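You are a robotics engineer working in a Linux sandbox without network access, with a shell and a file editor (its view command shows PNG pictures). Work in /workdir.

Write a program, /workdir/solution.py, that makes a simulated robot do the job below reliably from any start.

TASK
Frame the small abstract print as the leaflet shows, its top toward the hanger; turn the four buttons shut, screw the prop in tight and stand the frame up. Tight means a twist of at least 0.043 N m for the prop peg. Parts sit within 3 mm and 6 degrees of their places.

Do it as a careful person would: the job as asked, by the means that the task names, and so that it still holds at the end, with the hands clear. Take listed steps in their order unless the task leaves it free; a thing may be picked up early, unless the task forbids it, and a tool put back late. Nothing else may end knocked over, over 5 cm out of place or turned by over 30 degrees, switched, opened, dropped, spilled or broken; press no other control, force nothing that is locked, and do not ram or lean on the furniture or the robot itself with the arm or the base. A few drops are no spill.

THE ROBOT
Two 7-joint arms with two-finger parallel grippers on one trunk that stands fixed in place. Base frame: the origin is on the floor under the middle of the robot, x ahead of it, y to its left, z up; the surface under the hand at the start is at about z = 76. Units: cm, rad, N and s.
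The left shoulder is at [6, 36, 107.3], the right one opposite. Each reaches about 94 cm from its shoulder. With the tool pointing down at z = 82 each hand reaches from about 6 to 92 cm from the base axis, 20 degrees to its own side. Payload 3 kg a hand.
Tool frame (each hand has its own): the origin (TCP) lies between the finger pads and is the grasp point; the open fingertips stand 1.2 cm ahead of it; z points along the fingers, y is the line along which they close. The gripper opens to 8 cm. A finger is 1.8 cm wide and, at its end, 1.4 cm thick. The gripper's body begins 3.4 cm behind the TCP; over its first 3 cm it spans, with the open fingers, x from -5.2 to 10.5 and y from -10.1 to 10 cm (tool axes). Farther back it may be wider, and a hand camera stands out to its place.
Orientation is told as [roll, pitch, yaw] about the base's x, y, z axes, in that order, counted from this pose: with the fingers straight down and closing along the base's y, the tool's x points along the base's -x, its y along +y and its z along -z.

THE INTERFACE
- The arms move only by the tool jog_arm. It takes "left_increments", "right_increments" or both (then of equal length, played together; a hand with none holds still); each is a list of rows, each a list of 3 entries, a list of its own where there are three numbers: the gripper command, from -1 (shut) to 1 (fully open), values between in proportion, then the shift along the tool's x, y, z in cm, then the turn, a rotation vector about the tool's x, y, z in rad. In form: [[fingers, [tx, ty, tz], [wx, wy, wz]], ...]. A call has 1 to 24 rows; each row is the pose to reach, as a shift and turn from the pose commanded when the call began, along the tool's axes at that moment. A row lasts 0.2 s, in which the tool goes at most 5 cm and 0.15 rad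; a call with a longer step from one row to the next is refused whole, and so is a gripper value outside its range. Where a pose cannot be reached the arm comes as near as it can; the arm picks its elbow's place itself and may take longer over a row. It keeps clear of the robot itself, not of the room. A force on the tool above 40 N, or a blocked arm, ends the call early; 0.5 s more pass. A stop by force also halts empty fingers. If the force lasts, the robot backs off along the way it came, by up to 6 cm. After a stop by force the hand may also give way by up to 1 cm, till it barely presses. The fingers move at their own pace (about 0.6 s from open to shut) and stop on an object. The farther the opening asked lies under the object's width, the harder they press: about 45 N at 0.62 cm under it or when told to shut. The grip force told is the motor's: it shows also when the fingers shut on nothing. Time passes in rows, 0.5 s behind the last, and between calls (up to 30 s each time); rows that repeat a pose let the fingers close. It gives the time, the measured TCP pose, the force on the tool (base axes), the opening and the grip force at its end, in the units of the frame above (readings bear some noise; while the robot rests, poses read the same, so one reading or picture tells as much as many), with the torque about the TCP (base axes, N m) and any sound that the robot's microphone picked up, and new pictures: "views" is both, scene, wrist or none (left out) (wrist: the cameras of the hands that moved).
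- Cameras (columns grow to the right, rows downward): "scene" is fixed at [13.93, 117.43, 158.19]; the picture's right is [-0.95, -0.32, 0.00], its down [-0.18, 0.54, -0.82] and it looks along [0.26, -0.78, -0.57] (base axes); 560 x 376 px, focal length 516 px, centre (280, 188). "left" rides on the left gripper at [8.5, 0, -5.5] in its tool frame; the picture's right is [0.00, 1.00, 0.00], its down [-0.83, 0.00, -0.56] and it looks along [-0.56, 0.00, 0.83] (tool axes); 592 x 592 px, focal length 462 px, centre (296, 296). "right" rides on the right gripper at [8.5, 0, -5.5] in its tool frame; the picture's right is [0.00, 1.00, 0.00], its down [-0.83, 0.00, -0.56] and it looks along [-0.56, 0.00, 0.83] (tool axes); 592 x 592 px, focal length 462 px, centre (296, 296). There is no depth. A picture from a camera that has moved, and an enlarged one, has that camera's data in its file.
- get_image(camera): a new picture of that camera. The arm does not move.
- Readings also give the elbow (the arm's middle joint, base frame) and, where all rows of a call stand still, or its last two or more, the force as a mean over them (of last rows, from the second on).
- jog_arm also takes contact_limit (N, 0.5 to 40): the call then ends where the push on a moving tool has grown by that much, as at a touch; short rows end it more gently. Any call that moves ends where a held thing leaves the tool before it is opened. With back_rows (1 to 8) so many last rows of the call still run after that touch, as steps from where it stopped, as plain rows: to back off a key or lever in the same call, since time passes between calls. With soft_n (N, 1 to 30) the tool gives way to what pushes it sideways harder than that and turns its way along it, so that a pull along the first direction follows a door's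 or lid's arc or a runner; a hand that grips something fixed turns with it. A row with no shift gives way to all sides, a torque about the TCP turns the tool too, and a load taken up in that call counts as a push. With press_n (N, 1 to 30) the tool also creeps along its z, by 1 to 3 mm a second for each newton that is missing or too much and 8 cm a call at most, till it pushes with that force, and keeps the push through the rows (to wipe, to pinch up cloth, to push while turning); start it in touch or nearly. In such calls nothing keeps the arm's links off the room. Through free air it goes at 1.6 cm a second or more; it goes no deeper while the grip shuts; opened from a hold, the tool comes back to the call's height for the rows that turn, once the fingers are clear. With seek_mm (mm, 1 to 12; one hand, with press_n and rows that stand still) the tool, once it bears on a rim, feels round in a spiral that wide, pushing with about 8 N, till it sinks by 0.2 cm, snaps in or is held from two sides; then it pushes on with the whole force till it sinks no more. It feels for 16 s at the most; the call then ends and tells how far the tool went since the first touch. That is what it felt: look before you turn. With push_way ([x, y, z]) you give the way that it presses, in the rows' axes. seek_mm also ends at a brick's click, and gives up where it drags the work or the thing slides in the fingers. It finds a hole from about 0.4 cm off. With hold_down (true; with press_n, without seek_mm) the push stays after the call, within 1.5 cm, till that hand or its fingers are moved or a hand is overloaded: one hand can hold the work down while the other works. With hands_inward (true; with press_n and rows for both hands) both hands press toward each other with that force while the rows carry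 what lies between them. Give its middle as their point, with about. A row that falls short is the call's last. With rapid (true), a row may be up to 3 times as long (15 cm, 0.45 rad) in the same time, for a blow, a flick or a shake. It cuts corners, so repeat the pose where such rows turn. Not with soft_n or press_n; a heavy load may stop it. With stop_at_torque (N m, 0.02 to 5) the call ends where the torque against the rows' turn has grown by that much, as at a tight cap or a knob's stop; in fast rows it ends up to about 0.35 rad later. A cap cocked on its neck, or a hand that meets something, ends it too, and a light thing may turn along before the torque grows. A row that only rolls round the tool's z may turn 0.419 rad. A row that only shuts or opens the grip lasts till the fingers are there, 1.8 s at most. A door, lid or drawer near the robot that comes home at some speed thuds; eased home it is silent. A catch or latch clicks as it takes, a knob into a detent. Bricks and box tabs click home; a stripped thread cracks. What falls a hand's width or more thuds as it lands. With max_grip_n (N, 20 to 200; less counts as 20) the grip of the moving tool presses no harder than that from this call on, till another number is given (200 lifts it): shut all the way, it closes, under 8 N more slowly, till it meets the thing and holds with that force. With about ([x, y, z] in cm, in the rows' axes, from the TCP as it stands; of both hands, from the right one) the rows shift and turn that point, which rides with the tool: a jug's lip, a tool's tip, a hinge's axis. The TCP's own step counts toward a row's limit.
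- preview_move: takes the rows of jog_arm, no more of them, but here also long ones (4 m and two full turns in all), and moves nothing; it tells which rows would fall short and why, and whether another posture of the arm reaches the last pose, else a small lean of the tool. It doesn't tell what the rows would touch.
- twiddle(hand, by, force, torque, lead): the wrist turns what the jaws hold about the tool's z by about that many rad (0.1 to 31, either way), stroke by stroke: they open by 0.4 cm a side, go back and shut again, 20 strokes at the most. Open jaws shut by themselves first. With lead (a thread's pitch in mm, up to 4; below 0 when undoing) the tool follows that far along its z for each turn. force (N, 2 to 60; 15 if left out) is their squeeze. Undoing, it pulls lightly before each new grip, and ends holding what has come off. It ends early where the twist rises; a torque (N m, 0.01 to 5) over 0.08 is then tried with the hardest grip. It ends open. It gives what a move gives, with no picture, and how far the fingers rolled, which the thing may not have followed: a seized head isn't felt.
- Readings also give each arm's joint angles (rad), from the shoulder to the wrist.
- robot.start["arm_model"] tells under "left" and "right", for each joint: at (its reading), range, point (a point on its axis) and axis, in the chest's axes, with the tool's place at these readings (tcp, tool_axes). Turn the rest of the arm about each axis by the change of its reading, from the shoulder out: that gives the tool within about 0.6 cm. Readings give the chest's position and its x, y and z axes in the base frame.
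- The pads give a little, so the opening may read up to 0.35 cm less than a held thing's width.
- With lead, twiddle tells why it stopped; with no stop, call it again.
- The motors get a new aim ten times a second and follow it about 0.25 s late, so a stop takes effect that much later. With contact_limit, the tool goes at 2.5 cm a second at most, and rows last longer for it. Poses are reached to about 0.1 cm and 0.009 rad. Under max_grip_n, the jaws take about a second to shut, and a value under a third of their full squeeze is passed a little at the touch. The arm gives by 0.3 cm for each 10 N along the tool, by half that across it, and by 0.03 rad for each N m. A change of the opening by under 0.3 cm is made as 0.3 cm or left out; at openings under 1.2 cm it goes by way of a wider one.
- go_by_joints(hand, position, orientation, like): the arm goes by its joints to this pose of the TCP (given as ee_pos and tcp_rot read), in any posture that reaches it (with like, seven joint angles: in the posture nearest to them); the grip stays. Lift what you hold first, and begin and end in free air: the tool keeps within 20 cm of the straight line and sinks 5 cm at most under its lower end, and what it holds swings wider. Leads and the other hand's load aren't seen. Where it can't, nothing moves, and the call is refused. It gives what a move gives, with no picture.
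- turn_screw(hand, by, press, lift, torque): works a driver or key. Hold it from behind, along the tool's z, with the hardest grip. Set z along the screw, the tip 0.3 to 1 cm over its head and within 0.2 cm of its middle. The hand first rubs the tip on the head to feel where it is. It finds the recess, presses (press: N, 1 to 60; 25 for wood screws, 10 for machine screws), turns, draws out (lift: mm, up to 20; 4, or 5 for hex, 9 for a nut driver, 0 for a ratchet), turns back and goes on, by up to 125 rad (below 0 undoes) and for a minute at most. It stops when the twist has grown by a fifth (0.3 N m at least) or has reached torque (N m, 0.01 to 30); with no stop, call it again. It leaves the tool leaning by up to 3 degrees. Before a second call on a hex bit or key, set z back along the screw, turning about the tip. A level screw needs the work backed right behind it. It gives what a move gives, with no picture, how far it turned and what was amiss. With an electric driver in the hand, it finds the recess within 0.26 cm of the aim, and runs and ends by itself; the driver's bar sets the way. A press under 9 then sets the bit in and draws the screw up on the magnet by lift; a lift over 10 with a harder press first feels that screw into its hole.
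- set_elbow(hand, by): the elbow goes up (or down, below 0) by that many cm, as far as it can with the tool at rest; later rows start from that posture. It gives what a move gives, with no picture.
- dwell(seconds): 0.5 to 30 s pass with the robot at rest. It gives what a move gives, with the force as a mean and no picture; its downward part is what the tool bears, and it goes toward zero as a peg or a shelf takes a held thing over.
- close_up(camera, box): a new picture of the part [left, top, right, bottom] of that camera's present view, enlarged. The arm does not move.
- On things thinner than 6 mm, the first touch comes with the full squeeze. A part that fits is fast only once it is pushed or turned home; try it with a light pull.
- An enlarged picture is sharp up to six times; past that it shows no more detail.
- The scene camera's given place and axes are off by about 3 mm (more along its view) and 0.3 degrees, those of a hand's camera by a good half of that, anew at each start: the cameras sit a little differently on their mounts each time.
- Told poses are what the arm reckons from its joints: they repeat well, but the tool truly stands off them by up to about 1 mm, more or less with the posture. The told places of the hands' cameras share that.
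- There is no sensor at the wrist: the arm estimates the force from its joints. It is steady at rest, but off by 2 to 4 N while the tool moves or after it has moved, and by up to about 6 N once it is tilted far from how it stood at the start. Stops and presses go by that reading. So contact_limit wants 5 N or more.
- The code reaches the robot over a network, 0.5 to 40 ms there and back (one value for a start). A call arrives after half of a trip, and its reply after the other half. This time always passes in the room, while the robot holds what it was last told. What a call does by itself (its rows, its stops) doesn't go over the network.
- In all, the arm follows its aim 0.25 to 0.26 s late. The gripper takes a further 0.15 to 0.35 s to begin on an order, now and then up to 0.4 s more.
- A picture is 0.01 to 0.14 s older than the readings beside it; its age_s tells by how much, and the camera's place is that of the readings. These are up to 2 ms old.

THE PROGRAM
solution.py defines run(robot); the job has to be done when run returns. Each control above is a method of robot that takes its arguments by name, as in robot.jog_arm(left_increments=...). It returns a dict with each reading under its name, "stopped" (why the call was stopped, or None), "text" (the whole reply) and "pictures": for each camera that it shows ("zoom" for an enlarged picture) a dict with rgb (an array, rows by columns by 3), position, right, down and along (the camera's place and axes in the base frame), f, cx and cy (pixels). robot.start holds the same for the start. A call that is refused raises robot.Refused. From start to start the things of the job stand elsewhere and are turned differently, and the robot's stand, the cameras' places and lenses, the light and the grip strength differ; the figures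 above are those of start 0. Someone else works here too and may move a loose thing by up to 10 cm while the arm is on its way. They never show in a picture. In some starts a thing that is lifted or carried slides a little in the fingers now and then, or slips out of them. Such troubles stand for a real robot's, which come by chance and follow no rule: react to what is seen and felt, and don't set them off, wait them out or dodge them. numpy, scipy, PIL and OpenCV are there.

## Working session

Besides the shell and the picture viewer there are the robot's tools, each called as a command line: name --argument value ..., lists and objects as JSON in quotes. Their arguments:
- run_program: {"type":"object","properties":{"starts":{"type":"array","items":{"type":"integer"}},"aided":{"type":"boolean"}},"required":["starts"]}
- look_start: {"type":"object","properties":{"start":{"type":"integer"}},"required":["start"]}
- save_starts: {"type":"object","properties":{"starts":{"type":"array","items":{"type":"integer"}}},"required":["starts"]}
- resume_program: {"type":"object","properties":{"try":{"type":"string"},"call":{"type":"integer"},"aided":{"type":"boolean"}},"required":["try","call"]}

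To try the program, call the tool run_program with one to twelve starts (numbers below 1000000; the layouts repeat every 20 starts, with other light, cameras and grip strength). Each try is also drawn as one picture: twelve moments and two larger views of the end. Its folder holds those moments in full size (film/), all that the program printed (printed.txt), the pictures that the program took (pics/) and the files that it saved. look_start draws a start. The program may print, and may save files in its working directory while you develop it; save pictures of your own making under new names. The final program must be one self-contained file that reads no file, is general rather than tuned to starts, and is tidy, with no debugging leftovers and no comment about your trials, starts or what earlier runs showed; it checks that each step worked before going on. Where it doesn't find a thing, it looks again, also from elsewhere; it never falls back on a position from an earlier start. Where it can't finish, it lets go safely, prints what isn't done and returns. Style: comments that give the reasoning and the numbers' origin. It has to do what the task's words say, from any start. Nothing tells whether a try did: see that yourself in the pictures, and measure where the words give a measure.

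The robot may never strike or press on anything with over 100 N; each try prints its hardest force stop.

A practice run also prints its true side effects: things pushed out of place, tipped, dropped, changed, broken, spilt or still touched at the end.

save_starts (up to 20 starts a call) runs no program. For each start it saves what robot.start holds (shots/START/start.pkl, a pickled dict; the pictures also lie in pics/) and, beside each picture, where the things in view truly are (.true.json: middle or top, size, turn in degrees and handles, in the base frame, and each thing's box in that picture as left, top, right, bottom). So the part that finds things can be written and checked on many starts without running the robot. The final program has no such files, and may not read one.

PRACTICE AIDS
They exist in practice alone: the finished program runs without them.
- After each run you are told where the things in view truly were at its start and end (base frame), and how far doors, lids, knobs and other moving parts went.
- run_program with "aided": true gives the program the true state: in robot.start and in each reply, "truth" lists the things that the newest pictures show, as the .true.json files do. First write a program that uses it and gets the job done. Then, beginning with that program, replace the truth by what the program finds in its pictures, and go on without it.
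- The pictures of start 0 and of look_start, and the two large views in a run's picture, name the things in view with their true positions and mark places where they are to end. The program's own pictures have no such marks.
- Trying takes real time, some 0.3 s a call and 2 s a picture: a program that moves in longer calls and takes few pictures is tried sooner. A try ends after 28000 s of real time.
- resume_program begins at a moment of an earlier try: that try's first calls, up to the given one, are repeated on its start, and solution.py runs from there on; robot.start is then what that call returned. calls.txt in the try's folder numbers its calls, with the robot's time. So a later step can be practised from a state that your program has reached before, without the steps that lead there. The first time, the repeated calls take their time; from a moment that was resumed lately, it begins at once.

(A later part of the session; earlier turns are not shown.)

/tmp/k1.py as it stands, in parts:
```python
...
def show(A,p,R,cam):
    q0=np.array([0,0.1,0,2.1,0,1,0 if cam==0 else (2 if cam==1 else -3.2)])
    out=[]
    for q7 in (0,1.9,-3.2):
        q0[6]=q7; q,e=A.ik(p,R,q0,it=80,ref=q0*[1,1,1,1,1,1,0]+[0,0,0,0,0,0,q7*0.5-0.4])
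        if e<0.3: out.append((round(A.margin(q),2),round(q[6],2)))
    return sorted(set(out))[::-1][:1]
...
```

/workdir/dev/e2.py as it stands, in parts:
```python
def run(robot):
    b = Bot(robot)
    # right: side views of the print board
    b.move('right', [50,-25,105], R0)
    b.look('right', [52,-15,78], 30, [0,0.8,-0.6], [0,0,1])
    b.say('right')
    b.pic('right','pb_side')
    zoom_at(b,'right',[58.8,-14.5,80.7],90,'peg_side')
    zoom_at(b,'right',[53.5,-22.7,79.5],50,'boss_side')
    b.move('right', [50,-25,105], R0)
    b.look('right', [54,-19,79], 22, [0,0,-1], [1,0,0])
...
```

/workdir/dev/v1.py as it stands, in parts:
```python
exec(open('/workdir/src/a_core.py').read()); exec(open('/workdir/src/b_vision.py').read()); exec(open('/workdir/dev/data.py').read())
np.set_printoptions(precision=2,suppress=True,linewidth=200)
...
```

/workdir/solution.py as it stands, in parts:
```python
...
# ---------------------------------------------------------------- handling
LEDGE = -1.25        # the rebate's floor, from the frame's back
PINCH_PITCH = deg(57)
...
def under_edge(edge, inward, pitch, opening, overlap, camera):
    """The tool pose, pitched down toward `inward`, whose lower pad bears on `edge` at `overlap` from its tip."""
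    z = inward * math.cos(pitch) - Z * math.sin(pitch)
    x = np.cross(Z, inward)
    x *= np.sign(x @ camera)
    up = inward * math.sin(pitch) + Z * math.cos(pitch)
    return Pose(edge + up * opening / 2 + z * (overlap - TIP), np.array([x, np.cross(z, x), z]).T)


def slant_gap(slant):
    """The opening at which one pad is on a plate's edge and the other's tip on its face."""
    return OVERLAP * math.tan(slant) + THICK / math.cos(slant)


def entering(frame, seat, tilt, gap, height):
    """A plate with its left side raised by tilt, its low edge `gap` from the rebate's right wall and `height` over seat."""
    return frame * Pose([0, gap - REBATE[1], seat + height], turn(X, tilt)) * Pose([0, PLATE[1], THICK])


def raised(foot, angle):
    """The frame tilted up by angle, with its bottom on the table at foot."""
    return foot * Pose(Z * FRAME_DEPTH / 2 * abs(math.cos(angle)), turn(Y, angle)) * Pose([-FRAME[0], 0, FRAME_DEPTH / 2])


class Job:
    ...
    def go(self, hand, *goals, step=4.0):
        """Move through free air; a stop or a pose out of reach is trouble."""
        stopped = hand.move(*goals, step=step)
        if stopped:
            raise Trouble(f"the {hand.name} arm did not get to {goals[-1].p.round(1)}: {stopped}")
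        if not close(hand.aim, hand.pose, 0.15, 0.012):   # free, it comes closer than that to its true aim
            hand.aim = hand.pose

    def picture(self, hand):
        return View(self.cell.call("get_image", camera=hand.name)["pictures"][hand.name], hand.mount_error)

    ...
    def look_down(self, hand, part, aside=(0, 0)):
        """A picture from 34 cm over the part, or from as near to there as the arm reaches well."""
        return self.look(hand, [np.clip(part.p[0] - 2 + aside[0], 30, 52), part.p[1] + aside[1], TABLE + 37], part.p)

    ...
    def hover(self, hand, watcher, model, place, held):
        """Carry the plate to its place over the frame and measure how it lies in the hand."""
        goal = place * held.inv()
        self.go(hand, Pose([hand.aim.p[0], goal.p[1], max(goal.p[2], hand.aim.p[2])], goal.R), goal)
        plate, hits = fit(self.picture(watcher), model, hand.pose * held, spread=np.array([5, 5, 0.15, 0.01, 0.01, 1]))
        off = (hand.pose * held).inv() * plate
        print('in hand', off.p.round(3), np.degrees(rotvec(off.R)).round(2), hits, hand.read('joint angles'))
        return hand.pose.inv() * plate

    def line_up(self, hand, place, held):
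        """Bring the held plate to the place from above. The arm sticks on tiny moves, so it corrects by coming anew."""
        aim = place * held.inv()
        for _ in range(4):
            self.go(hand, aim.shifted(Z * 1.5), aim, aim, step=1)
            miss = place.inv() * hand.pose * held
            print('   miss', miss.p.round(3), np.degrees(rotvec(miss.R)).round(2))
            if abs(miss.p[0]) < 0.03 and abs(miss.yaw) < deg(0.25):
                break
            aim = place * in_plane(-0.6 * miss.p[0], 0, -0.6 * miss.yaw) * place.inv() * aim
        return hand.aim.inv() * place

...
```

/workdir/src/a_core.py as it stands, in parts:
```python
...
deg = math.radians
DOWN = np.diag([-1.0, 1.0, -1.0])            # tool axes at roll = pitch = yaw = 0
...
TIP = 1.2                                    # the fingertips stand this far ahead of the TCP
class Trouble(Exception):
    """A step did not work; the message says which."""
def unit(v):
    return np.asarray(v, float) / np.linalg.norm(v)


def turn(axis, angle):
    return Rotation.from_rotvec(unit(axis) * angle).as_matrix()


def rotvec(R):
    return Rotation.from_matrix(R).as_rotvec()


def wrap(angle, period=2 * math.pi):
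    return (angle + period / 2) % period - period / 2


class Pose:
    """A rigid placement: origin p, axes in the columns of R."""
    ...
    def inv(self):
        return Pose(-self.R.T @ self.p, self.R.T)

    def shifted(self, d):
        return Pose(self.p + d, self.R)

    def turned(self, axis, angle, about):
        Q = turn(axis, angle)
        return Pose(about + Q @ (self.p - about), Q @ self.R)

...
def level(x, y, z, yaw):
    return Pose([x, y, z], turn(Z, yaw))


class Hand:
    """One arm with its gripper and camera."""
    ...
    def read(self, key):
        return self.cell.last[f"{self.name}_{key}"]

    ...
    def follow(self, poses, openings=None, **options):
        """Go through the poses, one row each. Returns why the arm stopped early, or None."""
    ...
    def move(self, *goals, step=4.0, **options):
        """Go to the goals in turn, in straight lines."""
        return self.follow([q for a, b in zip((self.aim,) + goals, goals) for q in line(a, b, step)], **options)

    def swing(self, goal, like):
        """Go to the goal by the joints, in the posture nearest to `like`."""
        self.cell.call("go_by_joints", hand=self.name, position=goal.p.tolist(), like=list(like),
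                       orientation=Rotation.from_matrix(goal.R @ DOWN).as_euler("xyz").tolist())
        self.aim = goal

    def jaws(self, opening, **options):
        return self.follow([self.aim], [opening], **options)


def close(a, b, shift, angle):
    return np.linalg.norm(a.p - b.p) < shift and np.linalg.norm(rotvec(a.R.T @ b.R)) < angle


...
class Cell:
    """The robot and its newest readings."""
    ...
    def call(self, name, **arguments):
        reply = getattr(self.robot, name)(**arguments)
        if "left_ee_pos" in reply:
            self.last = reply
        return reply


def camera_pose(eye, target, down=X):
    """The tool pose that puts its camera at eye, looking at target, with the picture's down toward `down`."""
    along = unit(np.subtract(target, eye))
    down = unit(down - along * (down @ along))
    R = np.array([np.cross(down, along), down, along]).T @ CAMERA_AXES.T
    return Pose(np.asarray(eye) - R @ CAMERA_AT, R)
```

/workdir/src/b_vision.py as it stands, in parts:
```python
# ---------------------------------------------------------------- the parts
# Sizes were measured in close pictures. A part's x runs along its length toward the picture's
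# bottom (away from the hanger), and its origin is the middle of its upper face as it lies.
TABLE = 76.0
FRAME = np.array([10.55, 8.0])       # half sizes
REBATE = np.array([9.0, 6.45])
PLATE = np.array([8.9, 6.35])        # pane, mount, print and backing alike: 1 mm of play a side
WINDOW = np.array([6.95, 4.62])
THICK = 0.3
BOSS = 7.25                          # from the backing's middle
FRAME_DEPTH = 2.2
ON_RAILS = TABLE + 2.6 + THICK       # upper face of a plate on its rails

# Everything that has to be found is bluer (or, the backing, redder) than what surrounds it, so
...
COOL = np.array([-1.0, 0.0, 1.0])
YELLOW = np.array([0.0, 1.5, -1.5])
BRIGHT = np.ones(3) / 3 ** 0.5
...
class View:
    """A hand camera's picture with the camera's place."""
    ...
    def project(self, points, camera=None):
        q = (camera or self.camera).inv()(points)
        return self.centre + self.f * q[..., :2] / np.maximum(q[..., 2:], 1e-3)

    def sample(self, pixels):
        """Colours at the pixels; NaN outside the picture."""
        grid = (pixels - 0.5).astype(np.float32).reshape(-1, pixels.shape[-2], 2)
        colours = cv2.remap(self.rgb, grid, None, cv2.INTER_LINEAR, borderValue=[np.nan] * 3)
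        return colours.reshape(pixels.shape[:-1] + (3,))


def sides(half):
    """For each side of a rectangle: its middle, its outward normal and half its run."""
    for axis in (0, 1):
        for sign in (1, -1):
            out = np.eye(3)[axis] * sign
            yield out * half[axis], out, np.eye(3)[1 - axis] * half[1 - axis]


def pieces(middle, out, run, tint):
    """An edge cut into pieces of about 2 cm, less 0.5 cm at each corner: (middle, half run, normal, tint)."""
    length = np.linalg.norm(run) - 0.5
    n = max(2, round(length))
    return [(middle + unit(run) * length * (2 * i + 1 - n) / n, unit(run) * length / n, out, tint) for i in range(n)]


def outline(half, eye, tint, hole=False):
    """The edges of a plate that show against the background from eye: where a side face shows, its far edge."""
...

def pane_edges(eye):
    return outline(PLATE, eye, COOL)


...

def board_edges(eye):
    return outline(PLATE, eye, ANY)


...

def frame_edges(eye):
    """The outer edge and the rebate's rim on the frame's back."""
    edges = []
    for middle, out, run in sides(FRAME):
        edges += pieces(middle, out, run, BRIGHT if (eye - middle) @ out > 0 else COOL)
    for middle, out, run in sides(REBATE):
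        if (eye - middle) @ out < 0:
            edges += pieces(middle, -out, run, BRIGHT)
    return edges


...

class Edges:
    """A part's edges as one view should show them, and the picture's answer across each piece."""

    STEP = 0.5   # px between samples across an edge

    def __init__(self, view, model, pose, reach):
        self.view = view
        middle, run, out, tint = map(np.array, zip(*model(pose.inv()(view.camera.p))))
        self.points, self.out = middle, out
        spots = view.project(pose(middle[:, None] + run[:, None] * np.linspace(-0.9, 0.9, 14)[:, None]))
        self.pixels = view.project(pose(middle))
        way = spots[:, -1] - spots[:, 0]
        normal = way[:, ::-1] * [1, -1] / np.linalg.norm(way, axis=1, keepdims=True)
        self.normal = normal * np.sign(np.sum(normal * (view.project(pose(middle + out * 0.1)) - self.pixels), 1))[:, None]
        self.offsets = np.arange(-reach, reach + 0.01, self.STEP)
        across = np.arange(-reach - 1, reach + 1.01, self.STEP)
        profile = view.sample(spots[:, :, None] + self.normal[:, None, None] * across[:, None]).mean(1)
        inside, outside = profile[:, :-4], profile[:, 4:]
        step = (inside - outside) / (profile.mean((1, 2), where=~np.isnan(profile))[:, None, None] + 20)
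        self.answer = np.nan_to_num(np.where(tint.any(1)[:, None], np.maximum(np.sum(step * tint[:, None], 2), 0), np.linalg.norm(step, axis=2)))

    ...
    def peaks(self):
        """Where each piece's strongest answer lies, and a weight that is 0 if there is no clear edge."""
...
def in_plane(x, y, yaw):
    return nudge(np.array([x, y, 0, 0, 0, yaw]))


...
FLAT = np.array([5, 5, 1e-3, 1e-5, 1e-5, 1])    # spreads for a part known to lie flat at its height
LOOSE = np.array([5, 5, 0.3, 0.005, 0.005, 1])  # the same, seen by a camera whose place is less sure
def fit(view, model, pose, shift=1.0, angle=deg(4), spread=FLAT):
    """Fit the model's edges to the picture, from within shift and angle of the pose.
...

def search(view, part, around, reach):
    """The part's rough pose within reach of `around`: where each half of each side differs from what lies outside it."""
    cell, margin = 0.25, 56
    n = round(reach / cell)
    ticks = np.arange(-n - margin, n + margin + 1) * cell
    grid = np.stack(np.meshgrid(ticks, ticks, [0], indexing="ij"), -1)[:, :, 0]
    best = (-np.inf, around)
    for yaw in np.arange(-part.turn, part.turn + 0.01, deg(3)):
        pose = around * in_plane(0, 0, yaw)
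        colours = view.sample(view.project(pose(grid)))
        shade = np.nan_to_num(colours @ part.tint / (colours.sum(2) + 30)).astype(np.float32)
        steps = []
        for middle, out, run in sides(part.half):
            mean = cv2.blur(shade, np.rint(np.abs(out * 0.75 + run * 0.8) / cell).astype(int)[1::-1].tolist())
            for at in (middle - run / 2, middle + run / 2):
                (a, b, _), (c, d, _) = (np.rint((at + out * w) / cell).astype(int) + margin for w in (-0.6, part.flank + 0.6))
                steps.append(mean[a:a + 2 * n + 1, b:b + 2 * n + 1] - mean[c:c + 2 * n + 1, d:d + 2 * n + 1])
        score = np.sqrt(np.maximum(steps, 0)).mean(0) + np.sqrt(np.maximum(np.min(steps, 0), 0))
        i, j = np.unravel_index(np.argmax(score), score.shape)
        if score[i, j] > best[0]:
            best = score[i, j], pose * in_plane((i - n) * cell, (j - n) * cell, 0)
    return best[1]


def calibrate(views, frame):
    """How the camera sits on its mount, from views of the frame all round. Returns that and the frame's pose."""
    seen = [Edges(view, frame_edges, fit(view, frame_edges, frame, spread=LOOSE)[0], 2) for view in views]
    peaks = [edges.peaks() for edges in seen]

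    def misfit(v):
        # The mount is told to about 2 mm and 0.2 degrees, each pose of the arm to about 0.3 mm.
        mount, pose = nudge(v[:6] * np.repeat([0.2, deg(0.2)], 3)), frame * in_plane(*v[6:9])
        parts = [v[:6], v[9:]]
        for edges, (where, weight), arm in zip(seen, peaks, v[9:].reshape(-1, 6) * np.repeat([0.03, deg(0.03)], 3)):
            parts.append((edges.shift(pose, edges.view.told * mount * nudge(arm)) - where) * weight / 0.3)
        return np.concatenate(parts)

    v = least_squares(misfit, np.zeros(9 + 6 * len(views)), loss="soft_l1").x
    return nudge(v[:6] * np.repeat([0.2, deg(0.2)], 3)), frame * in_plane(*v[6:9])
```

```bash
cd /workdir && python3 - <<'E'
s=open('src/b_vision.py').read()
s=s.replace('''def pane_edges(eye):
    return outline(PLATE, eye, COOL)
''','''def cool_edges(eye):
    return outline(PLATE, eye, COOL)
''')
s=s.replace('''def board_edges(eye):''','''def plain_edges(eye):''')
a=s.index('def frame_edges'); b=s.index('class Edges:')
s=s[:a]+'''def full_frame_edges(eye):
    """The outer edge of the frame's back: lighter than a side face, bluer than the table."""
    return [piece for middle, out, run in sides(FRAME) for piece in pieces(middle, out, run, BRIGHT if (eye - middle) @ out > 0 else COOL)]


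def frame_edges(eye):
    """The same, with the rebate's rim where its wall shows."""
    walls = [(middle, -out, run) for middle, out, run in sides(REBATE) if (eye - middle) @ out < 0]
    return full_frame_edges(eye) + [piece for wall in walls for piece in pieces(*wall, BRIGHT)]


def flank_edges(eye):
    """The front and back edges of the frame's side faces that show."""
    faces = [(middle, run) for middle, out, run in sides(FRAME) if (eye - middle) @ out > 0]
    return [piece for middle, run in faces for z, out in ((0, Z), (-FRAME_DEPTH, -Z)) for piece in pieces(middle + Z * z, out, run, COOL)]


def shank_edges(eye):
    """The two sides of the peg's lower half; its origin is the tip of its thread."""
    across = unit(np.cross(Z, eye))
    return [piece for out in (across, -across) for piece in pieces(out * PEG_RADIUS + Z * 2.8, out, Z * 2.3, -BRIGHT)]


def peg_edges(eye):
    """The sides and the round top of the peg where it sticks out of its block."""
    across, ball = unit(np.cross(Z, eye)), Z * (PEG_LENGTH - PEG_RADIUS)
    up = unit(np.cross(eye - ball, across))
    edges = [piece for out in (across, -across) for piece in pieces(out * PEG_RADIUS + Z * 5.3, out, Z * 2.8, -BRIGHT)]
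    for a in np.linspace(-1, 1, 5):
        out, run = up * math.cos(a) + across * math.sin(a), across * math.cos(a) - up * math.sin(a)
        edges.append((ball + out * PEG_RADIUS, run * 0.08, out, -BRIGHT))
    return edges


def boss_edges(eye):
    """The boss's outline: its top's rim on the far side, its foot on the near one."""
    outs = [turn(Z, a) @ X for a in np.arange(16) * math.pi / 8]
    return [(out * BOSS_RADIUS - Z * BOSS_HEIGHT * (out @ eye > 0), np.cross(Z, out) * 0.12, out, -BRIGHT) for out in outs]


# flank: how far a side face may seem to stick out; turn: how far round the search goes.
Part = namedtuple("Part", "name edges half tint flank turn")
THE_FRAME = Part("frame", frame_edges, FRAME, COOL, 1.2, deg(90))
THE_FULL_FRAME = THE_FRAME._replace(edges=full_frame_edges)
THE_PANE = Part("pane", cool_edges, PLATE, COOL, 0, deg(30))
THE_MOUNT = Part("window mount", mount_edges, PLATE, COOL, 0, deg(30))
THE_PRINT = Part("print", cool_edges, PLATE, COOL, 0, deg(30))
THE_BACKING = Part("backing", plain_edges, PLATE, YELLOW, 0, deg(30))


'''+s[b:]
s=s.replace("(profile.mean((1, 2), where=~np.isnan(profile))[:, None, None] + 20)","(np.nan_to_num(profile).mean((1, 2))[:, None, None] + 20)")
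s=s.replace('''BOSS = 7.25                          # from the backing's middle
''','''BOSS = 7.25                          # from the backing's middle
BOSS_RADIUS, BOSS_HEIGHT = 1.1, 1.0
PEG_RADIUS, PEG_LENGTH = 0.6, 8.3
''')
s=s.replace('''        return colours.reshape(pixels.shape[:-1] + (3,))
''','''        return colours.reshape(pixels.shape[:-1] + (3,))

    def colour(self, pose, middle, half):
        """The mean colour of a rectangle on a part's face."""
        ticks = np.linspace(-1, 1, 9)
        spots = np.stack(np.meshgrid(ticks * half[0], ticks * half[1], [0]), -1)[:, :, 0] + middle
        return self.sample(self.project(pose(spots))).mean((0, 1))

    def coolness(self, pose, middle, half):
        colour = self.colour(pose, middle, half)
        return colour @ COOL / colour.sum()
''')
s=s.replace('''def search(view''','''def sound(hits):
    """A true fit has nearly all pieces on edges, but one side may be hidden; a false one has under half."""
    return np.sort(hits)[1:].mean() >= 0.75 and np.sort(hits)[1] >= 0.55


def search(view''')
s=s.replace('''def calibrate(views''','''def search_peg(view, around, reach):
    """The upright peg's rough pose: where a line is darker than what lies to both sides of it, all the way up."""
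    ticks = np.arange(-reach, reach + 0.01, 0.2)
    axes = around.p + np.stack(np.meshgrid(ticks, ticks, np.linspace(2.8, 8, 9)), -1).reshape(-1, 9, 3)
    across = unit(np.cross(Z, view.camera.p - around.p))
    left, middle, right = (view.sample(view.project(axes + across * d)).sum(2) + 30 for d in (-1, 0, 1))
    score = np.sqrt(np.maximum(np.nan_to_num(1 - middle / np.minimum(left, right)), 0)).mean(1)
    return Pose(axes[np.argmax(score), 0] - Z * 2.8)


def best_supported(view, model, poses):
    """Of the poses, the one whose edges show best, and the share of its pieces that do."""
    shares = [np.mean(weight * (1 - np.abs(where) / 12)) for where, weight in (Edges(view, model, pose, 4).peaks() for pose in poses)]
    return poses[np.argmax(shares)], max(shares)


def calibrate(views''')
open('src/b_vision.py','w').write(s)
E
cat > src/c_steps.py <<'E'


# ---------------------------------------------------------------- handling
LEDGE = -1.25         # the rebate's floor, from the frame's back
PINCH_PITCH = deg(57)
OVERLAP = 1.15        # so much of the 1.75 cm pad takes hold of a plate
CARRY_TILT = deg(42)  # a plate held by its faces keeps the wide gripper body clear of the table from here up
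PEG_TOP = 8.6         # of the peg screwed home, over the frame's back
HANDOVER = deg(50)
STANDING = deg(108)
HARD, LIGHT = 200, 20


def tool_down(point, yaw):
    return Pose(point, turn(Z, yaw) @ DOWN)


def under_edge(edge, inward, pitch, opening, overlap, camera):
    """The tool pose, pitched down toward `inward`, whose lower pad bears on `edge` at `overlap` from its tip."""
    z = inward * math.cos(pitch) - Z * math.sin(pitch)
    x = np.cross(Z, inward)
    x *= np.sign(x @ camera)
    up = inward * math.sin(pitch) + Z * math.cos(pitch)
    return Pose(edge + up * opening / 2 + z * (overlap - TIP), np.array([x, np.cross(z, x), z]).T)


def slant_gap(slant):
    """The opening at which one pad is on a plate's edge and the other's tip on its face."""
    return OVERLAP * math.tan(slant) + THICK / math.cos(slant)


def entering(frame, seat, tilt, gap, height):
    """A plate with its left side raised by tilt, its low edge `gap` from the rebate's right wall and `height` over seat."""
    return frame * Pose([0, gap - REBATE[1], seat + height], turn(X, tilt)) * Pose([0, PLATE[1], THICK])


def raised(foot, angle):
    """The frame tilted up by angle, with its bottom on the table at foot."""
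    return foot * Pose(Z * FRAME_DEPTH / 2 * abs(math.cos(angle)), turn(Y, angle)) * Pose([-FRAME[0], 0, FRAME_DEPTH / 2])


def flat(pose, z):
    return level(*pose.p[:2], z, pose.yaw)


class Job:
    def __init__(self, robot):
        self.cell = Cell(robot)
        self.left, self.right = self.cell.left, self.cell.right
        self.frame = None      # as last seen
        self.places = {}       # the plates on their rails, as last seen
        self.laid = 0          # plates in the frame

    # ------------------------------------------------------------ moving
    def go(self, hand, *goals, step=4.0):
        """Move through free air; a stop or a pose out of reach is trouble."""
        stopped = hand.move(*goals, step=step)
        if stopped:
            raise Trouble(f"the {hand.name} arm did not get to {goals[-1].p.round(1)}: {stopped}")
        if not close(hand.aim, hand.pose, 0.15, 0.012):   # free, it comes closer than that to its true aim
            hand.aim = hand.pose

    def park(self, hand):
        """Go out of the way and back to the plain posture, elbow up, from which each joint has room to turn."""
        home = camera_pose([28, 36 * hand.side, 124], [46, 36 * hand.side, TABLE])
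        if not close(hand.aim, home, 0.01, 0.01):
            hand.move(home)
            hand.swing(home, [0, -0.7, 0, 2.4, 0, 1.6, 0])

    def hand_for(self, *points):
        """The hand that has all the points nearest to the middle of its reach."""
        return min((self.left, self.right), key=lambda hand: max(abs(math.dist(p[:2], (6, 36 * hand.side)) - 52) for p in points))

    def holds(self, hand, width):
        return width * 0.5 < hand.read("opening") < width + 0.25

    # ------------------------------------------------------------ looking
    def picture(self, hand):
        return View(self.cell.call("get_image", camera=hand.name)["pictures"][hand.name], hand.mount_error)

    def look(self, hand, eye, target, down=X):
        hand.move(camera_pose(eye, target, down))
        return self.picture(hand)

    def look_down(self, hand, part, aside=(0, 0)):
        """A picture from 34 cm over the part, or from as near to there as the arm reaches well."""
        return self.look(hand, [np.clip(part.p[0] - 2 + aside[0], 28, 52), part.p[1] + aside[1], TABLE + 37], part.p)

    def find(self, hand, part, guess, reach):
        """Search for the part from high up, from one viewpoint after another."""
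        hand.asked = 8
        for dx, dy in ((0, 0), (-12, 0), (12, 0), (0, -12), (0, 12)):
            target = guess.p + [dx, dy, 0]
            view = self.look(hand, [np.clip(target[0] - 20, 26, 45), target[1], TABLE + 52], target)
            pose, hits = fit(view, part.edges, search(view, part, guess, reach), spread=LOOSE)
            if sound(hits) and hits.min() > 0.5:
                return flat(pose, guess.p[2])
        raise Trouble(f"the {part.name} is nowhere to be seen")

    def measure(self, hand, part, guess, look):
        """The part's exact pose in a picture that look(guess) takes; if it has gone from there, it is sought first."""
        for _ in range(3):
            view = look(guess)
            pose, hits = fit(view, part.edges, guess)
            if sound(hits):
                return pose, view
            guess = self.find(hand, part, guess, 12)
        raise Trouble(f"the {part.name} does not show clearly")

    def measure_plate(self, hand, part, aside=(0, 0)):
        self.places[part.name], view = self.measure(hand, part, self.places[part.name], lambda at: self.look_down(hand, at, aside))
        return self.places[part.name], view

    def measure_frame(self, hand, look):
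        frame, view = self.measure(hand, THE_FRAME if self.laid < 4 else THE_FULL_FRAME, self.frame, look)
        self.frame = frame if abs(wrap(frame.yaw - self.frame.yaw)) < math.pi / 2 else frame * in_plane(0, 0, math.pi)
        return view

    def inspect_frame(self, hand):
        return self.measure_frame(hand, lambda frame: self.look_down(hand, frame))

    def watch_frame(self, hand):
        """Measure the frame from the hand's own side, where it can stay while the other hand works."""
        def look(frame):
            aside = frame.R[:, 1] * hand.side
            eye = frame.p + aside * 18 + Z * 33
            return self.look(hand, [min(eye[0], 62), *eye[1:]], frame.p + Z * 4, aside)
        return self.measure_frame(hand, look)

    def calibrate(self, hand):
        """Find how the hand's camera sits on its mount, by looking at the frame from all round."""
        self.frame = self.find(hand, THE_FRAME, self.frame, 12)
        views = [self.look_down(hand, self.frame)]
        for yaw in (80, 0, -80)[::hand.side]:
            way = turn(Z, deg(yaw)) @ X
            views.append(self.look(hand, self.frame.p - way * 17 + Z * 31, self.frame.p, way))
        hand.mount_error, self.frame = calibrate(views, self.frame)
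        self.park(hand)

    # ------------------------------------------------------------ the frame
    def survey(self):
        """The frame lies between two boards: pane and mount on its left, print, backing and peg on its right."""
        self.park(self.right)
        self.park(self.left)
        self.frame = self.find(self.left, THE_FRAME, level(52, 10, TABLE + FRAME_DEPTH, 0), 28)
        self.park(self.left)
        x, y = self.frame.p[:2]
        picture = self.find(self.right, THE_PRINT, level(x - 7, y - 21, ON_RAILS, 0), 14)
        self.park(self.right)
        mount = self.find(self.left, THE_MOUNT, level(picture.p[0], y + 19, ON_RAILS, 0), 12)
        self.park(self.left)
        # On each board the two plates lie 16 cm apart.
        self.places = {THE_PANE.name: mount * in_plane(0, 16, 0), THE_MOUNT.name: mount,
                       THE_PRINT.name: picture, THE_BACKING.name: picture * in_plane(0, -16, 0)}
        self.bench = np.array([picture.p[0], (picture.p[1] + mount.p[1]) / 2])
        self.calibrate(self.right)
        self.calibrate(self.left)

    def place_frame(self):
        """Lay the frame between the boards, hanger toward the robot, far enough back to leave room to pinch the print."""
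        hand, goal = self.left, level(self.bench[0] + 13.3, self.bench[1], TABLE + FRAME_DEPTH, 0)
        for _ in range(4):
            view = self.inspect_frame(hand)
            top, bottom = (view.coolness(self.frame, [end * (FRAME[0] + REBATE[0]) / 2, 0, 0], [0.25, 1.5]) for end in (-1, 1))
            if bottom < top:    # the hanger is brass
                self.frame = self.frame * in_plane(0, 0, math.pi)
            if close(self.frame, goal, 1.0, deg(4)):
                return
            self.move_frame(hand, goal)
        raise Trouble("the frame could not be laid in place")

    def move_frame(self, hand, goal):
        """Carry the frame by its near rail. To turn round it has to rise over the boards' rails."""
        end = min((-1, 1), key=lambda s: self.frame([s, 0, 0])[0])
        half_turn = end == 1
        rail = self.frame([end * (FRAME[0] + REBATE[0]) / 2, 0, TIP + LEDGE + self.laid * THICK + 0.2])
        grip = tool_down(rail, wrap(self.frame.yaw, math.pi) + hand.side * math.pi / 2 * (1 if half_turn else -1))
        hand.asked = 3.0
        self.go(hand, grip.shifted(Z * 8), grip.shifted(Z * 2))
        if not hand.move(grip, step=0.4, contact_limit=12):
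            hand.jaws(0, max_grip_n=HARD)
        if self.holds(hand, FRAME[0] - REBATE[0]):
            held, start = self.frame.inv() * grip, self.frame.shifted(Z * (4.5 if half_turn else 0.3))
            angle = wrap(goal.yaw - self.frame.yaw + math.pi / 2 * half_turn) - math.pi / 2 * half_turn
            steps = np.linspace(0, 1, 31 if half_turn else 11)
            if not (hand.move(start * held, step=1.5)
                    or hand.follow([start.turned(Z, angle * s, start.p).shifted((goal.p - self.frame.p) * s) * held for s in steps])):
                hand.move(goal * held, step=0.6)
            self.frame = flat(hand.pose * held.inv(), goal.p[2])
        hand.jaws(3)
        self.go(hand, hand.aim.shifted(Z * 10))

    def pull_frame(self):
        """Draw the frame forward, with the fingertips behind its near rail, to where it will have room to stand."""
        x, y = self.bench
        within_reach = 6 + math.sqrt(76 ** 2 - (y + 36) ** 2) - BOSS   # of the right hand, which brings backing and peg
        goal = max(min(x, within_reach), x - 7, 35)
        for _ in range(3):
            if self.frame.p[0] < goal + 1.5:
                return
            hook = tool_down(self.frame([1.3 - REBATE[0], 0, LEDGE + self.laid * THICK + TIP]), self.frame.yaw)
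            way = X * (goal - self.frame.p[0])
            hand = self.hand_for(hook.p, hook.p + way)
            self.park(self.right if hand is self.left else self.left)
            hand.asked = 8
            self.go(hand, hook.shifted(Z * 8), hook.shifted(Z))
            hand.move(hook.shifted(-Z * 0.1), step=0.3)
            hand.move(hand.aim.shifted(way - X * 0.4), step=1)
            self.go(hand, hand.aim.shifted(X * 0.2 + Z * 10))
            self.frame = self.frame.shifted(way)
            self.inspect_frame(hand)
        raise Trouble("the frame could not be drawn forward")

    # ------------------------------------------------------------ the plates
    def pinch_up(self, hand, plate, camera):
        """Close on the plate's left edge from aslant, one pad under it, and raise that edge till the pads lie flat."""
        inward = -plate.R[:, 1]
        edge = plate([0, PLATE[1], -THICK])
        up = inward * math.sin(PINCH_PITCH) + Z * math.cos(PINCH_PITCH)
        hand.asked = slant_gap(PINCH_PITCH) + 0.7
        start = under_edge(edge - up * 0.35, inward, PINCH_PITCH, hand.asked, OVERLAP, camera)
        back = -start.R[:, 2]
        if camera @ X > 0:    # the wrist has the room to turn half round only clockwise
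            self.go(hand, tool_down(start.p + Z * 16, -math.pi / 2))
        self.go(hand, start.shifted(back * 3 + Z * 8), start.shifted(back * 3))
        hand.follow([start.shifted(back * d) for d in (2, 1.2, 0.6, 0.2, 0)])
        hand.jaws(0, max_grip_n=HARD)
        radius = PLATE[1] + 5

        def rolled(s):
            tilt, pitch = CARRY_TILT * s, PINCH_PITCH + (CARRY_TILT - PINCH_PITCH) * s
            at = edge + radius * (Z * math.sin(tilt) + inward * (1 - math.cos(tilt)))
            return under_edge(at, inward, pitch, slant_gap(pitch - tilt), OVERLAP, camera)
        hand.follow([rolled(s) for s in np.arange(1, 11) / 10])
        hand.move(hand.aim.shifted(Z * 5), step=1.5)
        return self.holds(hand, THICK)

    def turn_over(self, hand):
        start = Pose([*hand.aim.p[:2], TABLE + 23], hand.aim.R)
        self.go(hand, start, *[start.turned(start.R[:, 2], -a, start.p) for a in (math.pi / 2, math.pi)])

    def hover(self, hand, watcher, model, place, held):
        """Carry the plate to its place over the frame and measure how it lies in the hand."""
        goal = place * held.inv()
        self.go(hand, Pose([hand.aim.p[0], goal.p[1], max(goal.p[2], hand.aim.p[2])], goal.R), goal)
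        plate, hits = fit(self.picture(watcher), model, hand.pose * held, spread=np.array([5, 5, 0.15, 0.01, 0.01, 1]))
        if not sound(hits):
            raise Trouble("the plate does not show in the hand")
        return hand.pose.inv() * plate

    def line_up(self, hand, place, held):
        """Bring the held plate to the place from above. The arm sticks on tiny moves, so it corrects by coming anew."""
        aim = place * held.inv()
        for _ in range(4):
            self.go(hand, aim.shifted(Z * 1.5), aim, aim, step=1)
            miss = place.inv() * hand.pose * held
            if abs(miss.p[0]) < 0.03 and abs(miss.yaw) < deg(0.25):
                break
            aim = place * in_plane(-0.6 * miss.p[0], 0, -0.6 * miss.yaw) * place.inv() * aim
        return hand.aim.inv() * place

    def lay_in(self, model):
        """Set the pinched plate's low edge in the rebate, let it down on the lower finger, and draw that out."""
        hand, inward, seat = self.left, -self.frame.R[:, 1], LEDGE + self.laid * THICK
        place = entering(self.frame, seat, CARRY_TILT, 0.5, 6)
        held = under_edge(place([0, PLATE[1], -THICK]), inward, CARRY_TILT, THICK, OVERLAP, -X).inv() * place
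        held = self.hover(hand, self.right, model, place, held)
        held = self.line_up(hand, entering(self.frame, seat, CARRY_TILT, 0.5, 0.5 - seat), held)
        hand.move(*[entering(self.frame, seat, CARRY_TILT, gap, 0.1) * held.inv() for gap in (0.5, 0.2)], step=0.3)
        along = self.frame.inv()(hand.aim.p)[0] * self.frame.R[:, 0]
        overlap = TIP - held([0, PLATE[1], -THICK])[2]

        def lowered(tilt, pitch, opening, overlap):
            edge = entering(self.frame, seat, tilt, THICK * math.sin(tilt), 0)([0, PLATE[1], -THICK])
            return under_edge(edge + along, inward, pitch, opening, overlap, -X)
        hand.jaws(1.5)
        end_pitch, end_overlap = deg(70), 0.7
        end_tilt = math.asin((0.25 + 1.35 * math.cos(end_pitch) + end_overlap * math.sin(end_pitch) - seat) / (2 * PLATE[1]))
        stages = np.linspace([deg(39), CARRY_TILT, 1.5, overlap], [end_tilt, end_pitch, 9.5, end_overlap], 17)[1:]
        stages[:, 2] = np.minimum(stages[:, 2], 5.5)
        hand.follow([lowered(*stage) for stage in stages], stages[:, 2])
        hand.move(hand.aim.shifted(-inward * 1.0), step=0.15)
        self.go(hand, hand.aim.shifted(Z * 12))

    def feel(self, hand, x):
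        """How far over its seat the top plate lies at x, felt with the open fingertips near its two sides."""
        seat = LEDGE + self.laid * THICK
        touch = tool_down(self.frame([x, 0, seat + TIP]), self.frame.yaw)
        hand.asked = 7.6
        self.go(hand, touch.shifted(Z * (2 - seat)), touch.shifted(Z * (0.6 - seat)))
        hand.move(touch.shifted(-Z * 0.25), step=0.1, contact_limit=6)
        return hand.pose.p[2] - touch.p[2]

    def settle(self, hand, watcher, part):
        """Check that the plate lies flat on its seat; one that has caught on the rim is rubbed in."""
        self.laid += 1
        for _ in range(3):
            for x in (4.5, -4.5):
                if self.feel(hand, x) > 0.15:
                    break
            else:
                self.go(hand, hand.aim.shifted(Z * 10))
                return
            here = hand.aim
            hand.move(*[here.shifted(self.frame.R @ [dx, dy, 0]) for dx, dy in ((0, -0.3), (-0.4, -0.3), (0.4, -0.3), (0, 0.2))], step=0.15, press_n=5)
        raise Trouble(f"the {part.name} does not lie flat in the frame")

    def pick_by_edge(self, part, aside, camera):
        for _ in range(3):
            plate, _ = self.measure_plate(self.left, part, aside)
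            if self.pinch_up(self.left, plate, camera):
                return
            self.left.asked = 3
            self.go(self.left, tool_down(self.left.aim.p + Z * 5, -math.pi / 2 * (camera @ X > 0)))
        raise Trouble(f"the {part.name} could not be picked up")

    def put_pane(self):
        self.pick_by_edge(THE_PANE, (-12, -12), -X)
        self.watch_frame(self.right)
        self.lay_in(cool_edges)
        self.settle(self.left, self.right, THE_PANE)

    def put_mount(self):
        """The mount is held across its border, one finger through the window."""
        hand, seat, tilt = self.left, LEDGE + THICK, deg(9)
        for _ in range(3):
            mount, _ = self.measure_plate(hand, THE_MOUNT)
            grip = tool_down(mount([0, (PLATE[1] + WINDOW[1]) / 2, TIP - THICK - 0.25]), mount.yaw)
            hand.asked = 3.2
            self.go(hand, grip.shifted(Z * 8), grip.shifted(Z * 1.5))
            if not hand.move(grip, step=0.4, contact_limit=8):
                hand.jaws(0, max_grip_n=LIGHT)
            self.go(hand, grip.shifted(Z * 6), step=1.5)
            if self.holds(hand, PLATE[1] - WINDOW[1]):
                break
        else:
            raise Trouble("the window mount could not be picked up")
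        self.watch_frame(self.right)
        held = self.hover(hand, self.right, mount_edges, entering(self.frame, seat, tilt, 0.5, 6), grip.inv() * mount)
        held = self.line_up(hand, entering(self.frame, seat, tilt, 0.4, 0.5 - seat), held)
        low = math.asin((0.45 - seat) / (2 * PLATE[1]))
        hand.move(*[entering(self.frame, seat, *at) * held.inv() for at in ((tilt, 0.4, 0.1), (tilt, 0.05, 0.1), (low, 0, 0.05))], step=0.25)
        hand.jaws(3.2)
        self.go(hand, hand.aim.shifted(Z * 3))
        self.settle(hand, self.right, THE_MOUNT)

    def put_print(self):
        """The print lies face up with its top away from the robot: a half roll brings it face down, top to the hanger."""
        self.park(self.right)
        self.pick_by_edge(THE_PRINT, (0, 8), X)
        self.turn_over(self.left)
        self.go(self.left, self.left.aim.shifted(Y * (self.frame.p[1] + 22 - self.left.aim.p[1])))
        self.watch_frame(self.right)
        self.lay_in(plain_edges)
        self.settle(self.left, self.right, THE_PRINT)

    def put_backing(self):
        """The backing is held by its boss."""
        hand, seat, tilt = self.right, LEDGE + 3 * THICK, deg(5)
        self.watch_frame(hand)
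        self.pull_frame()
        self.park(self.left)
        for _ in range(3):
            backing, view = self.measure_plate(hand, THE_BACKING)
            grip = tool_down(backing([BOSS, 0, TIP + 0.25]), backing.yaw)
            hand.asked = 4
            self.go(hand, grip.shifted(Z * 9), grip.shifted(Z * 1.5))
            if not hand.move(grip, step=0.4, contact_limit=8):
                hand.jaws(0, max_grip_n=HARD)
            self.go(hand, grip.shifted(Z * 5), step=1.5)
            if self.holds(hand, 2 * BOSS_RADIUS):
                break
        else:
            raise Trouble("the backing could not be picked up")
        self.watch_frame(self.left)
        held = self.hover(hand, self.left, backing_edges, entering(self.frame, seat, tilt, 0.5, 5), grip.inv() * backing)
        held = self.line_up(hand, entering(self.frame, seat, tilt, 0.4, 0.5 - seat), held)
        stages = (tilt, 0.4, 0), (tilt, -0.05, 0), (tilt, 0.05, 0), (0, 0.05, -0.1)
        hand.move(*[entering(self.frame, seat, *at) * held.inv() for at in stages], step=0.2)
        hand.jaws(4)
        self.go(hand, hand.aim.shifted(Z * 3))
        self.settle(hand, self.left, THE_BACKING)

    # ------------------------------------------------------------ buttons, peg, standing up
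    def turn_buttons(self):
        buttons = [np.array([5.25 * end, 7.2 * side, 0]) for side in (-1, 1) for end in (1, -1)]
        hand = self.hand_for(*self.frame(buttons))
        self.park(self.right)
        self.park(self.left)
        self.inspect_frame(hand)
        for button in buttons:
            angle = 0.0
            for _ in range(3):
                yaw = self.turn_button(hand, button, angle)
                self.inspect_frame(hand)
                angle = angle if yaw is None else wrap(yaw - self.frame.yaw)
                if angle > deg(84):
                    break
            else:
                raise Trouble("a button could not be turned shut")
        self.park(hand)

    def turn_button(self, hand, button, angle):
        """Turn the button by its tab from angle to square across the rail. Returns the tab's heading, if it was held."""
        pivot, yaw = self.frame(button), self.frame.yaw + angle
        back = -math.pi if hand is self.left else 0    # the left wrist has little room anticlockwise
        grip = tool_down(pivot - turn(Z, yaw) @ X * 1.3 * np.sign(button[1]) + Z * (0.55 + TIP), yaw + back)
        between = tool_down(grip.p + Z * 12, yaw + back / 2)
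        hand.asked = 2.0
        self.go(hand, between, grip.shifted(Z * 4), grip.shifted(Z * 1.2))
        if not hand.move(grip, step=0.4, contact_limit=10):
            hand.jaws(0, max_grip_n=HARD)
        heading = None
        if self.holds(hand, 0.3):
            # The button is stiff enough to swing the frame, so the frame is pressed on the table through it.
            # It still gives by about 2 degrees.
            hand.follow([grip.turned(Z, a, pivot).shifted(-Z * 0.2) for a in np.linspace(0, deg(92) - angle, 14)])
            heading = Pose(pivot, hand.pose.R @ DOWN).yaw - back
        hand.follow([hand.aim.shifted(Z * 0.2)] * 2, [hand.asked, 2.0])
        self.go(hand, hand.aim.shifted(Z * 4), between)
        return heading

    def pick_peg(self, hand):
        """Take the peg by its top. The jaws centre it one way, so the camera looks along the other."""
        peg = Pose([*self.places[THE_BACKING.name]([12.8, 8, 0])[:2], TABLE + 0.6])
        hand.asked = 8
        for reach, way in ((3, 1), (12, 2), (3, 1), (12, 2.5), (3, 1)):
            view = self.look(hand, peg.p + [0, -11 * way, PEG_LENGTH + 14 * way], peg.p + Z * 5, Y)
            found, hits = fit(view, peg_edges, search_peg(view, peg, reach), 0.5, 0, FLAT * [1, 1, 1, 1, 1, 1e-5])
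            if hits.mean() < 0.7:
                continue
            peg = found
            if way > 1:
                continue
            grip = tool_down(peg.p + Z * (PEG_LENGTH - 1), 0)
            hand.asked = 4
            self.go(hand, grip.shifted(Z * 6), grip.shifted(Z * 2.5))
            if not hand.move(grip, step=0.5, contact_limit=8):
                hand.jaws(0, max_grip_n=HARD)
            self.go(hand, grip.shifted(Z * 1), step=0.3)
            self.go(hand, grip.shifted(Z * 7), step=1)
            if self.holds(hand, 2 * PEG_RADIUS):
                return grip.inv() * peg
        raise Trouble("the peg could not be picked up")

    def peg_miss(self, held):
        """The way from the peg's tip to the hole. Each camera sees both, and gives the part of it across its view."""
        boss, rows, sizes = Pose(self.frame([BOSS, 0, LEDGE + 4 * THICK + BOSS_HEIGHT])), [], []
        for hand in (self.left, self.right):
            view = self.picture(hand)
            hole, rim = fit(view, boss_edges, boss, 0.6, 0, FLAT * [1, 1, 1, 1, 1, 1e-5])
            peg, shank = fit(view, shank_edges, self.right.pose * held, 0.6, 0, np.array([0.2, 0.2, 1e-3, 0.03, 0.03, 1e-5]))
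            if rim.mean() < 0.5 or shank.mean() < 0.6:
                raise Trouble("the peg and the boss do not show clearly")
            rows.append(unit(np.cross(Z, view.camera.p - hole.p))[:2])
            sizes.append(rows[-1] @ (hole.p - peg.p)[:2])
        return np.r_[np.linalg.solve(rows, sizes), 0]

    def screw_in_peg(self):
        hand = self.right
        held = self.pick_peg(hand)
        self.watch_frame(self.left)
        over = Pose(self.frame([BOSS, 0, BOSS_HEIGHT + 1.2])) * held.inv()
        self.go(hand, Pose([*over.p[:2], hand.aim.p[2]], over.R))
        for _ in range(6):
            self.go(hand, over.shifted(Z * 1.5), over, over, step=1)
            miss = self.peg_miss(held)
            if np.linalg.norm(miss) < 0.06:
                self.go(hand, over.shifted(-Z * 1.0), step=0.3)
                hand.follow([hand.aim] * 8, press_n=7)
                hand.aim = hand.pose
                miss = self.peg_miss(held)
                if np.linalg.norm(miss) < 0.12:
                    break
            over = over.shifted(miss * 0.8)
        else:
            raise Trouble("the peg did not find its hole")
        # The thread has a pitch of 1 mm and about four turns. 0.065 N m is half as much again as is asked.
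        rolled = []
        for _ in range(5):
            reply = self.cell.call("twiddle", hand=hand.name, by=16, force=20, torque=0.065, lead=1.0)
            hand.aim, hand.asked = hand.pose, hand.read("opening")
            rolled.append(reply["fingers rolled"])
            if reply["stopped"] and rolled[-1] < 0.5:
                break
        else:
            raise Trouble("the peg did not come tight")
        hand.jaws(4)
        self.go(hand, hand.aim.shifted(Z * 8), step=2)
        self.park(hand)

    def stand_up(self):
        """The left hand tips the frame up by its peg till the right one can take a rail by its faces and stand it."""
        left, right = self.left, self.right
        self.watch_frame(left)
        self.park(left)
        foot = level(*self.frame([FRAME[0], 0, 0])[:2], TABLE, self.frame.yaw)
        # The hand leans back at first, the more the farther off it works, as it will lean forward in the end.
        lean = np.interp(foot.p[0], [45, 65], [deg(22), deg(45)])
        on_peg = Pose([BOSS, 0, PEG_TOP - 1.5], turn(Y, -lean) @ DOWN)
        grip = self.frame * on_peg
        left.asked = 4
        self.go(left, grip.shifted(-grip.R[:, 2] * 4 + Z * 8), grip.shifted(-grip.R[:, 2] * 4))
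        if not left.move(grip, step=0.5, contact_limit=8):
            left.jaws(0, max_grip_n=HARD)
        if not self.holds(left, 2 * PEG_RADIUS):
            raise Trouble("the peg was not there to take hold of")
        left.follow([raised(foot, a) * on_peg for a in np.linspace(0, HANDOVER, 21)[1:]])
        on_rail = Pose([2 - FRAME[0], 0.6 - FRAME[1], -FRAME_DEPTH / 2], turn(Z, -deg(20)) @ np.array([-X, Z, Y]).T)
        # The peg turns a little between the pads, so the frame lags behind the hand.
        grip = raised(foot, HANDOVER - deg(5)) * on_rail
        back = -grip.R[:, 2]
        right.asked = 8
        self.go(right, grip.shifted(back * 12 + Z * 8), grip.shifted(back * 8))
        tilts = [left.pose * on_peg.inv() * Pose(on_peg.p, turn(Y, -lag)) * Pose(-on_peg.p) for lag in np.radians(np.arange(-3, 20, 0.5))]
        tilted, share = best_supported(self.picture(right), flank_edges, tilts)
        if share < 0.3:
            raise Trouble("the tilted frame does not show clearly")
        grip = tilted * on_rail
        self.go(right, grip.shifted(back * 3))
        if not right.move(grip, step=0.5, contact_limit=10):
            right.jaws(0, max_grip_n=HARD)
        if not self.holds(right, FRAME_DEPTH):
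            raise Trouble("the frame's rail was not there to take hold of")
        left.jaws(4)
        self.go(left, left.aim.shifted(Z * 18))
        self.park(left)
        start = level(*tilted([FRAME[0], 0, -FRAME_DEPTH / 2])[:2], TABLE, foot.yaw)
        angle = math.acos(tilted.R[2, 2])
        shift = X * min(self.bench[0] + 11 - start.p[0], 0)   # the peg has to end short of the leaflet
        right.follow([raised(start.shifted(shift * s + Z * 0.2), angle + (STANDING - angle) * s) * on_rail for s in np.linspace(0, 1, 21)])
        right.move(right.aim.shifted(-Z * 0.2), step=0.1)
        right.follow([right.aim] * 3, [2.6, 3.2, 8])
        self.go(right, right.aim.shifted(-right.aim.R[:, 2] * 8), step=1.5)
        stands = [raised(start.shifted(shift + X * d), STANDING + deg(1)) for d in np.arange(-1.5, 1.6, 0.15)]
        if best_supported(self.picture(right), flank_edges, stands)[1] < 0.3:
            raise Trouble("the frame does not stand")
        self.go(right, right.aim.shifted(Z * 10 - Y * 5))
        self.park(right)

    def let_go(self):
        """Set down whatever a hand holds, right where it is, and take the hands away."""
        for hand in (self.right, self.left):
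            hand.aim = hand.pose
            if hand.asked == 0 and hand.read("opening") > 0.1:
                hand.move(hand.aim.shifted(Z * (TABLE + 2 - hand.aim.p[2])), step=0.25, contact_limit=5)
                hand.jaws(hand.read("opening") + 1.5)
            hand.move(hand.aim.shifted(Z * max(TABLE + 30 - hand.aim.p[2], 0)), step=2)
            self.park(hand)


def run(robot):
    job = Job(robot)
    steps = [("finding the parts", job.survey), ("laying the frame ready", job.place_frame), ("the pane", job.put_pane),
             ("the window mount", job.put_mount), ("the print", job.put_print), ("the backing", job.put_backing),
             ("the buttons", job.turn_buttons), ("the peg", job.screw_in_peg), ("standing the frame up", job.stand_up)]
    for i, (_, step) in enumerate(steps):
        try:
            step()
        except (Trouble, robot.Refused) as trouble:
            print(f"Stopped: {trouble}. Not done: {', '.join(name for name, _ in steps[i:])}.")
            job.let_go()
            return
    print("The print is framed and the frame stands.")
E
cat > dev/dbg.py <<'E'


# ---- dev only
import pickle, sys, traceback
np.set_printoptions(precision=2,suppress=True,linewidth=200)
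TRUTH={}; LOG=open('log.txt','w',buffering=1); NC=[0]; QMAX={}
def log(*a): print(*a,file=LOG)
SHORT={'small photo frame':'frame','small pane':'pane','window mount':'mount','small abstract print':'print','small backing board':'backing','prop peg':'peg','pane board':'paneB','print board':'printB'}
_call=Cell.call
def _logged(self,name,**k):
    o=_call(self,name,**k); NC[0]+=1
    for t in o.get('truth',None) or []:
        old=TRUTH.get(t['name']); TRUTH[t['name']]=t
        if t['name'] in SHORT and (old is None or np.abs(np.subtract(old['centre'],t['centre'])).max()>0.15 or abs(old['yaw']-t['yaw'])>1):
            log('      T',SHORT[t['name']],t['centre'],t['yaw'],t['tilt'],t['foot_top_z'])
    f=sys._getframe(1); names=[]
    while f and len(names)<3:
        n=f.f_code.co_name
        if n not in('follow','move','go','jaws','_fl','w','look','picture','<lambda>','swing','run','_run'): names.append(n)
        if n=='run': break
        f=f.f_back
    h=k.get('hand') or k.get('camera') or ('left' if 'left_increments' in k else 'right')
    if name in('get_image','close_up'): log(NC[0],'pic',h,'<'.join(names))
    else:
        r=lambda key:o[h+'_'+key]
        log(NC[0],h[0],name[:3],'<'.join(names[:2]),np.array(r('ee_pos')),'F',np.array(r('ft_force')),'w',r('opening'),'q',np.round(r('joint angles'),1).tolist(),o.get('stopped') or '')
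    if name=='twiddle': log('   ',[l for l in o['text'].split('\n') if not l.startswith(('left_','right_','chest','clock','picture'))])
    if o.get('stopped') and not set(names)&{'feel','screw_in_peg'}: print(NC[0],'STOP',names[:2],o['stopped'][:80])
    return o
Cell.call=_logged
_follow=Hand.follow
def _fl(self,poses,*a,**k):
    r=_follow(self,poses,*a,**k)
    if r=='out of reach':
        t=self.cell.last['text']; m=[l for l in t.split('\n') if 'reach' in l or 'short' in l][:1]
        print(NC[0],'SHORT',self.name,poses[-1].p.round(1),self.pose.p.round(1),str(m)[55:200]); log('   SHORT',m)
    return r
Hand.follow=_fl
def spy(owner,name,show):
    f=getattr(owner,name) if owner else globals()[name]
    def w(*a,**k):
        r=f(*a,**k); show(r,*a); return r
    setattr(owner,name,w) if owner else globals().__setitem__(name,w)
def ps(p): return '%s %.2f'%(p.p,math.degrees(p.yaw))
spy(None,'fit',lambda r,v,m,g,*a: log('    fit',m.__name__,ps(r[0]),'d',(g.inv()*r[0]).p,np.degrees(rotvec((g.inv()*r[0]).R)),r[1]))
spy(None,'best_supported',lambda r,*a: (log('    sup',ps(r[0]),r[1]),NOTE.append('tilt %.0f/%.2f'%(math.degrees(math.acos(r[0].R[2,2])),r[1]))))
NOTE=[]
spy(Job,'feel',lambda r,*a: (log('    feel %.2f'%r),NOTE.append('%.2f'%r)))
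spy(Job,'peg_miss',lambda r,*a: (log('    pegmiss',r),NOTE.append('pm%.2f'%np.linalg.norm(r))))
spy(Job,'pinch_up',lambda r,*a: NOTE.append('pinch'+('' if r else ' FAILED')))
_run=run
def run(robot):
    try: _run(robot)
    except Exception: print(traceback.format_exc()[-900:])
    print(' '.join(NOTE))
E
cat > dev/b.sh <<'E'
#!/bin/sh
# usage: b.sh [extra dev file]   (dev build);  b.sh final
cd /workdir
if [ "$1" = final ]; then cat src/*.py > solution.py
elif [ -n "$1" ]; then cat src/*.py dev/dbg.py dev/$1.py > solution.py
else cat src/*.py dev/dbg.py > solution.py; fi
python3 -m py_compile solution.py
E
python3 - <<'E'
s=open('/workdir/src/a_core.py').read()
s=s.replace('''        self.cell.call("go_by_joints", hand=self.name, position=goal.p.tolist(), like=list(like),
                       orientation=Rotation.from_matrix(goal.R @ DOWN).as_euler("xyz").tolist())
        self.aim = goal
''','''        try:
            self.cell.call("go_by_joints", hand=self.name, position=goal.p.tolist(), like=like,
                           orientation=Rotation.from_matrix(goal.R @ DOWN).as_euler("xyz").tolist())
            self.aim = goal
        except self.cell.robot.Refused:
            pass    # nothing has moved, and the posture it has will serve
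''')
open('/workdir/src/a_core.py','w').write(s)
E
dev/b.sh; wc -l solution.py
```

```text
1056 solution.py
```

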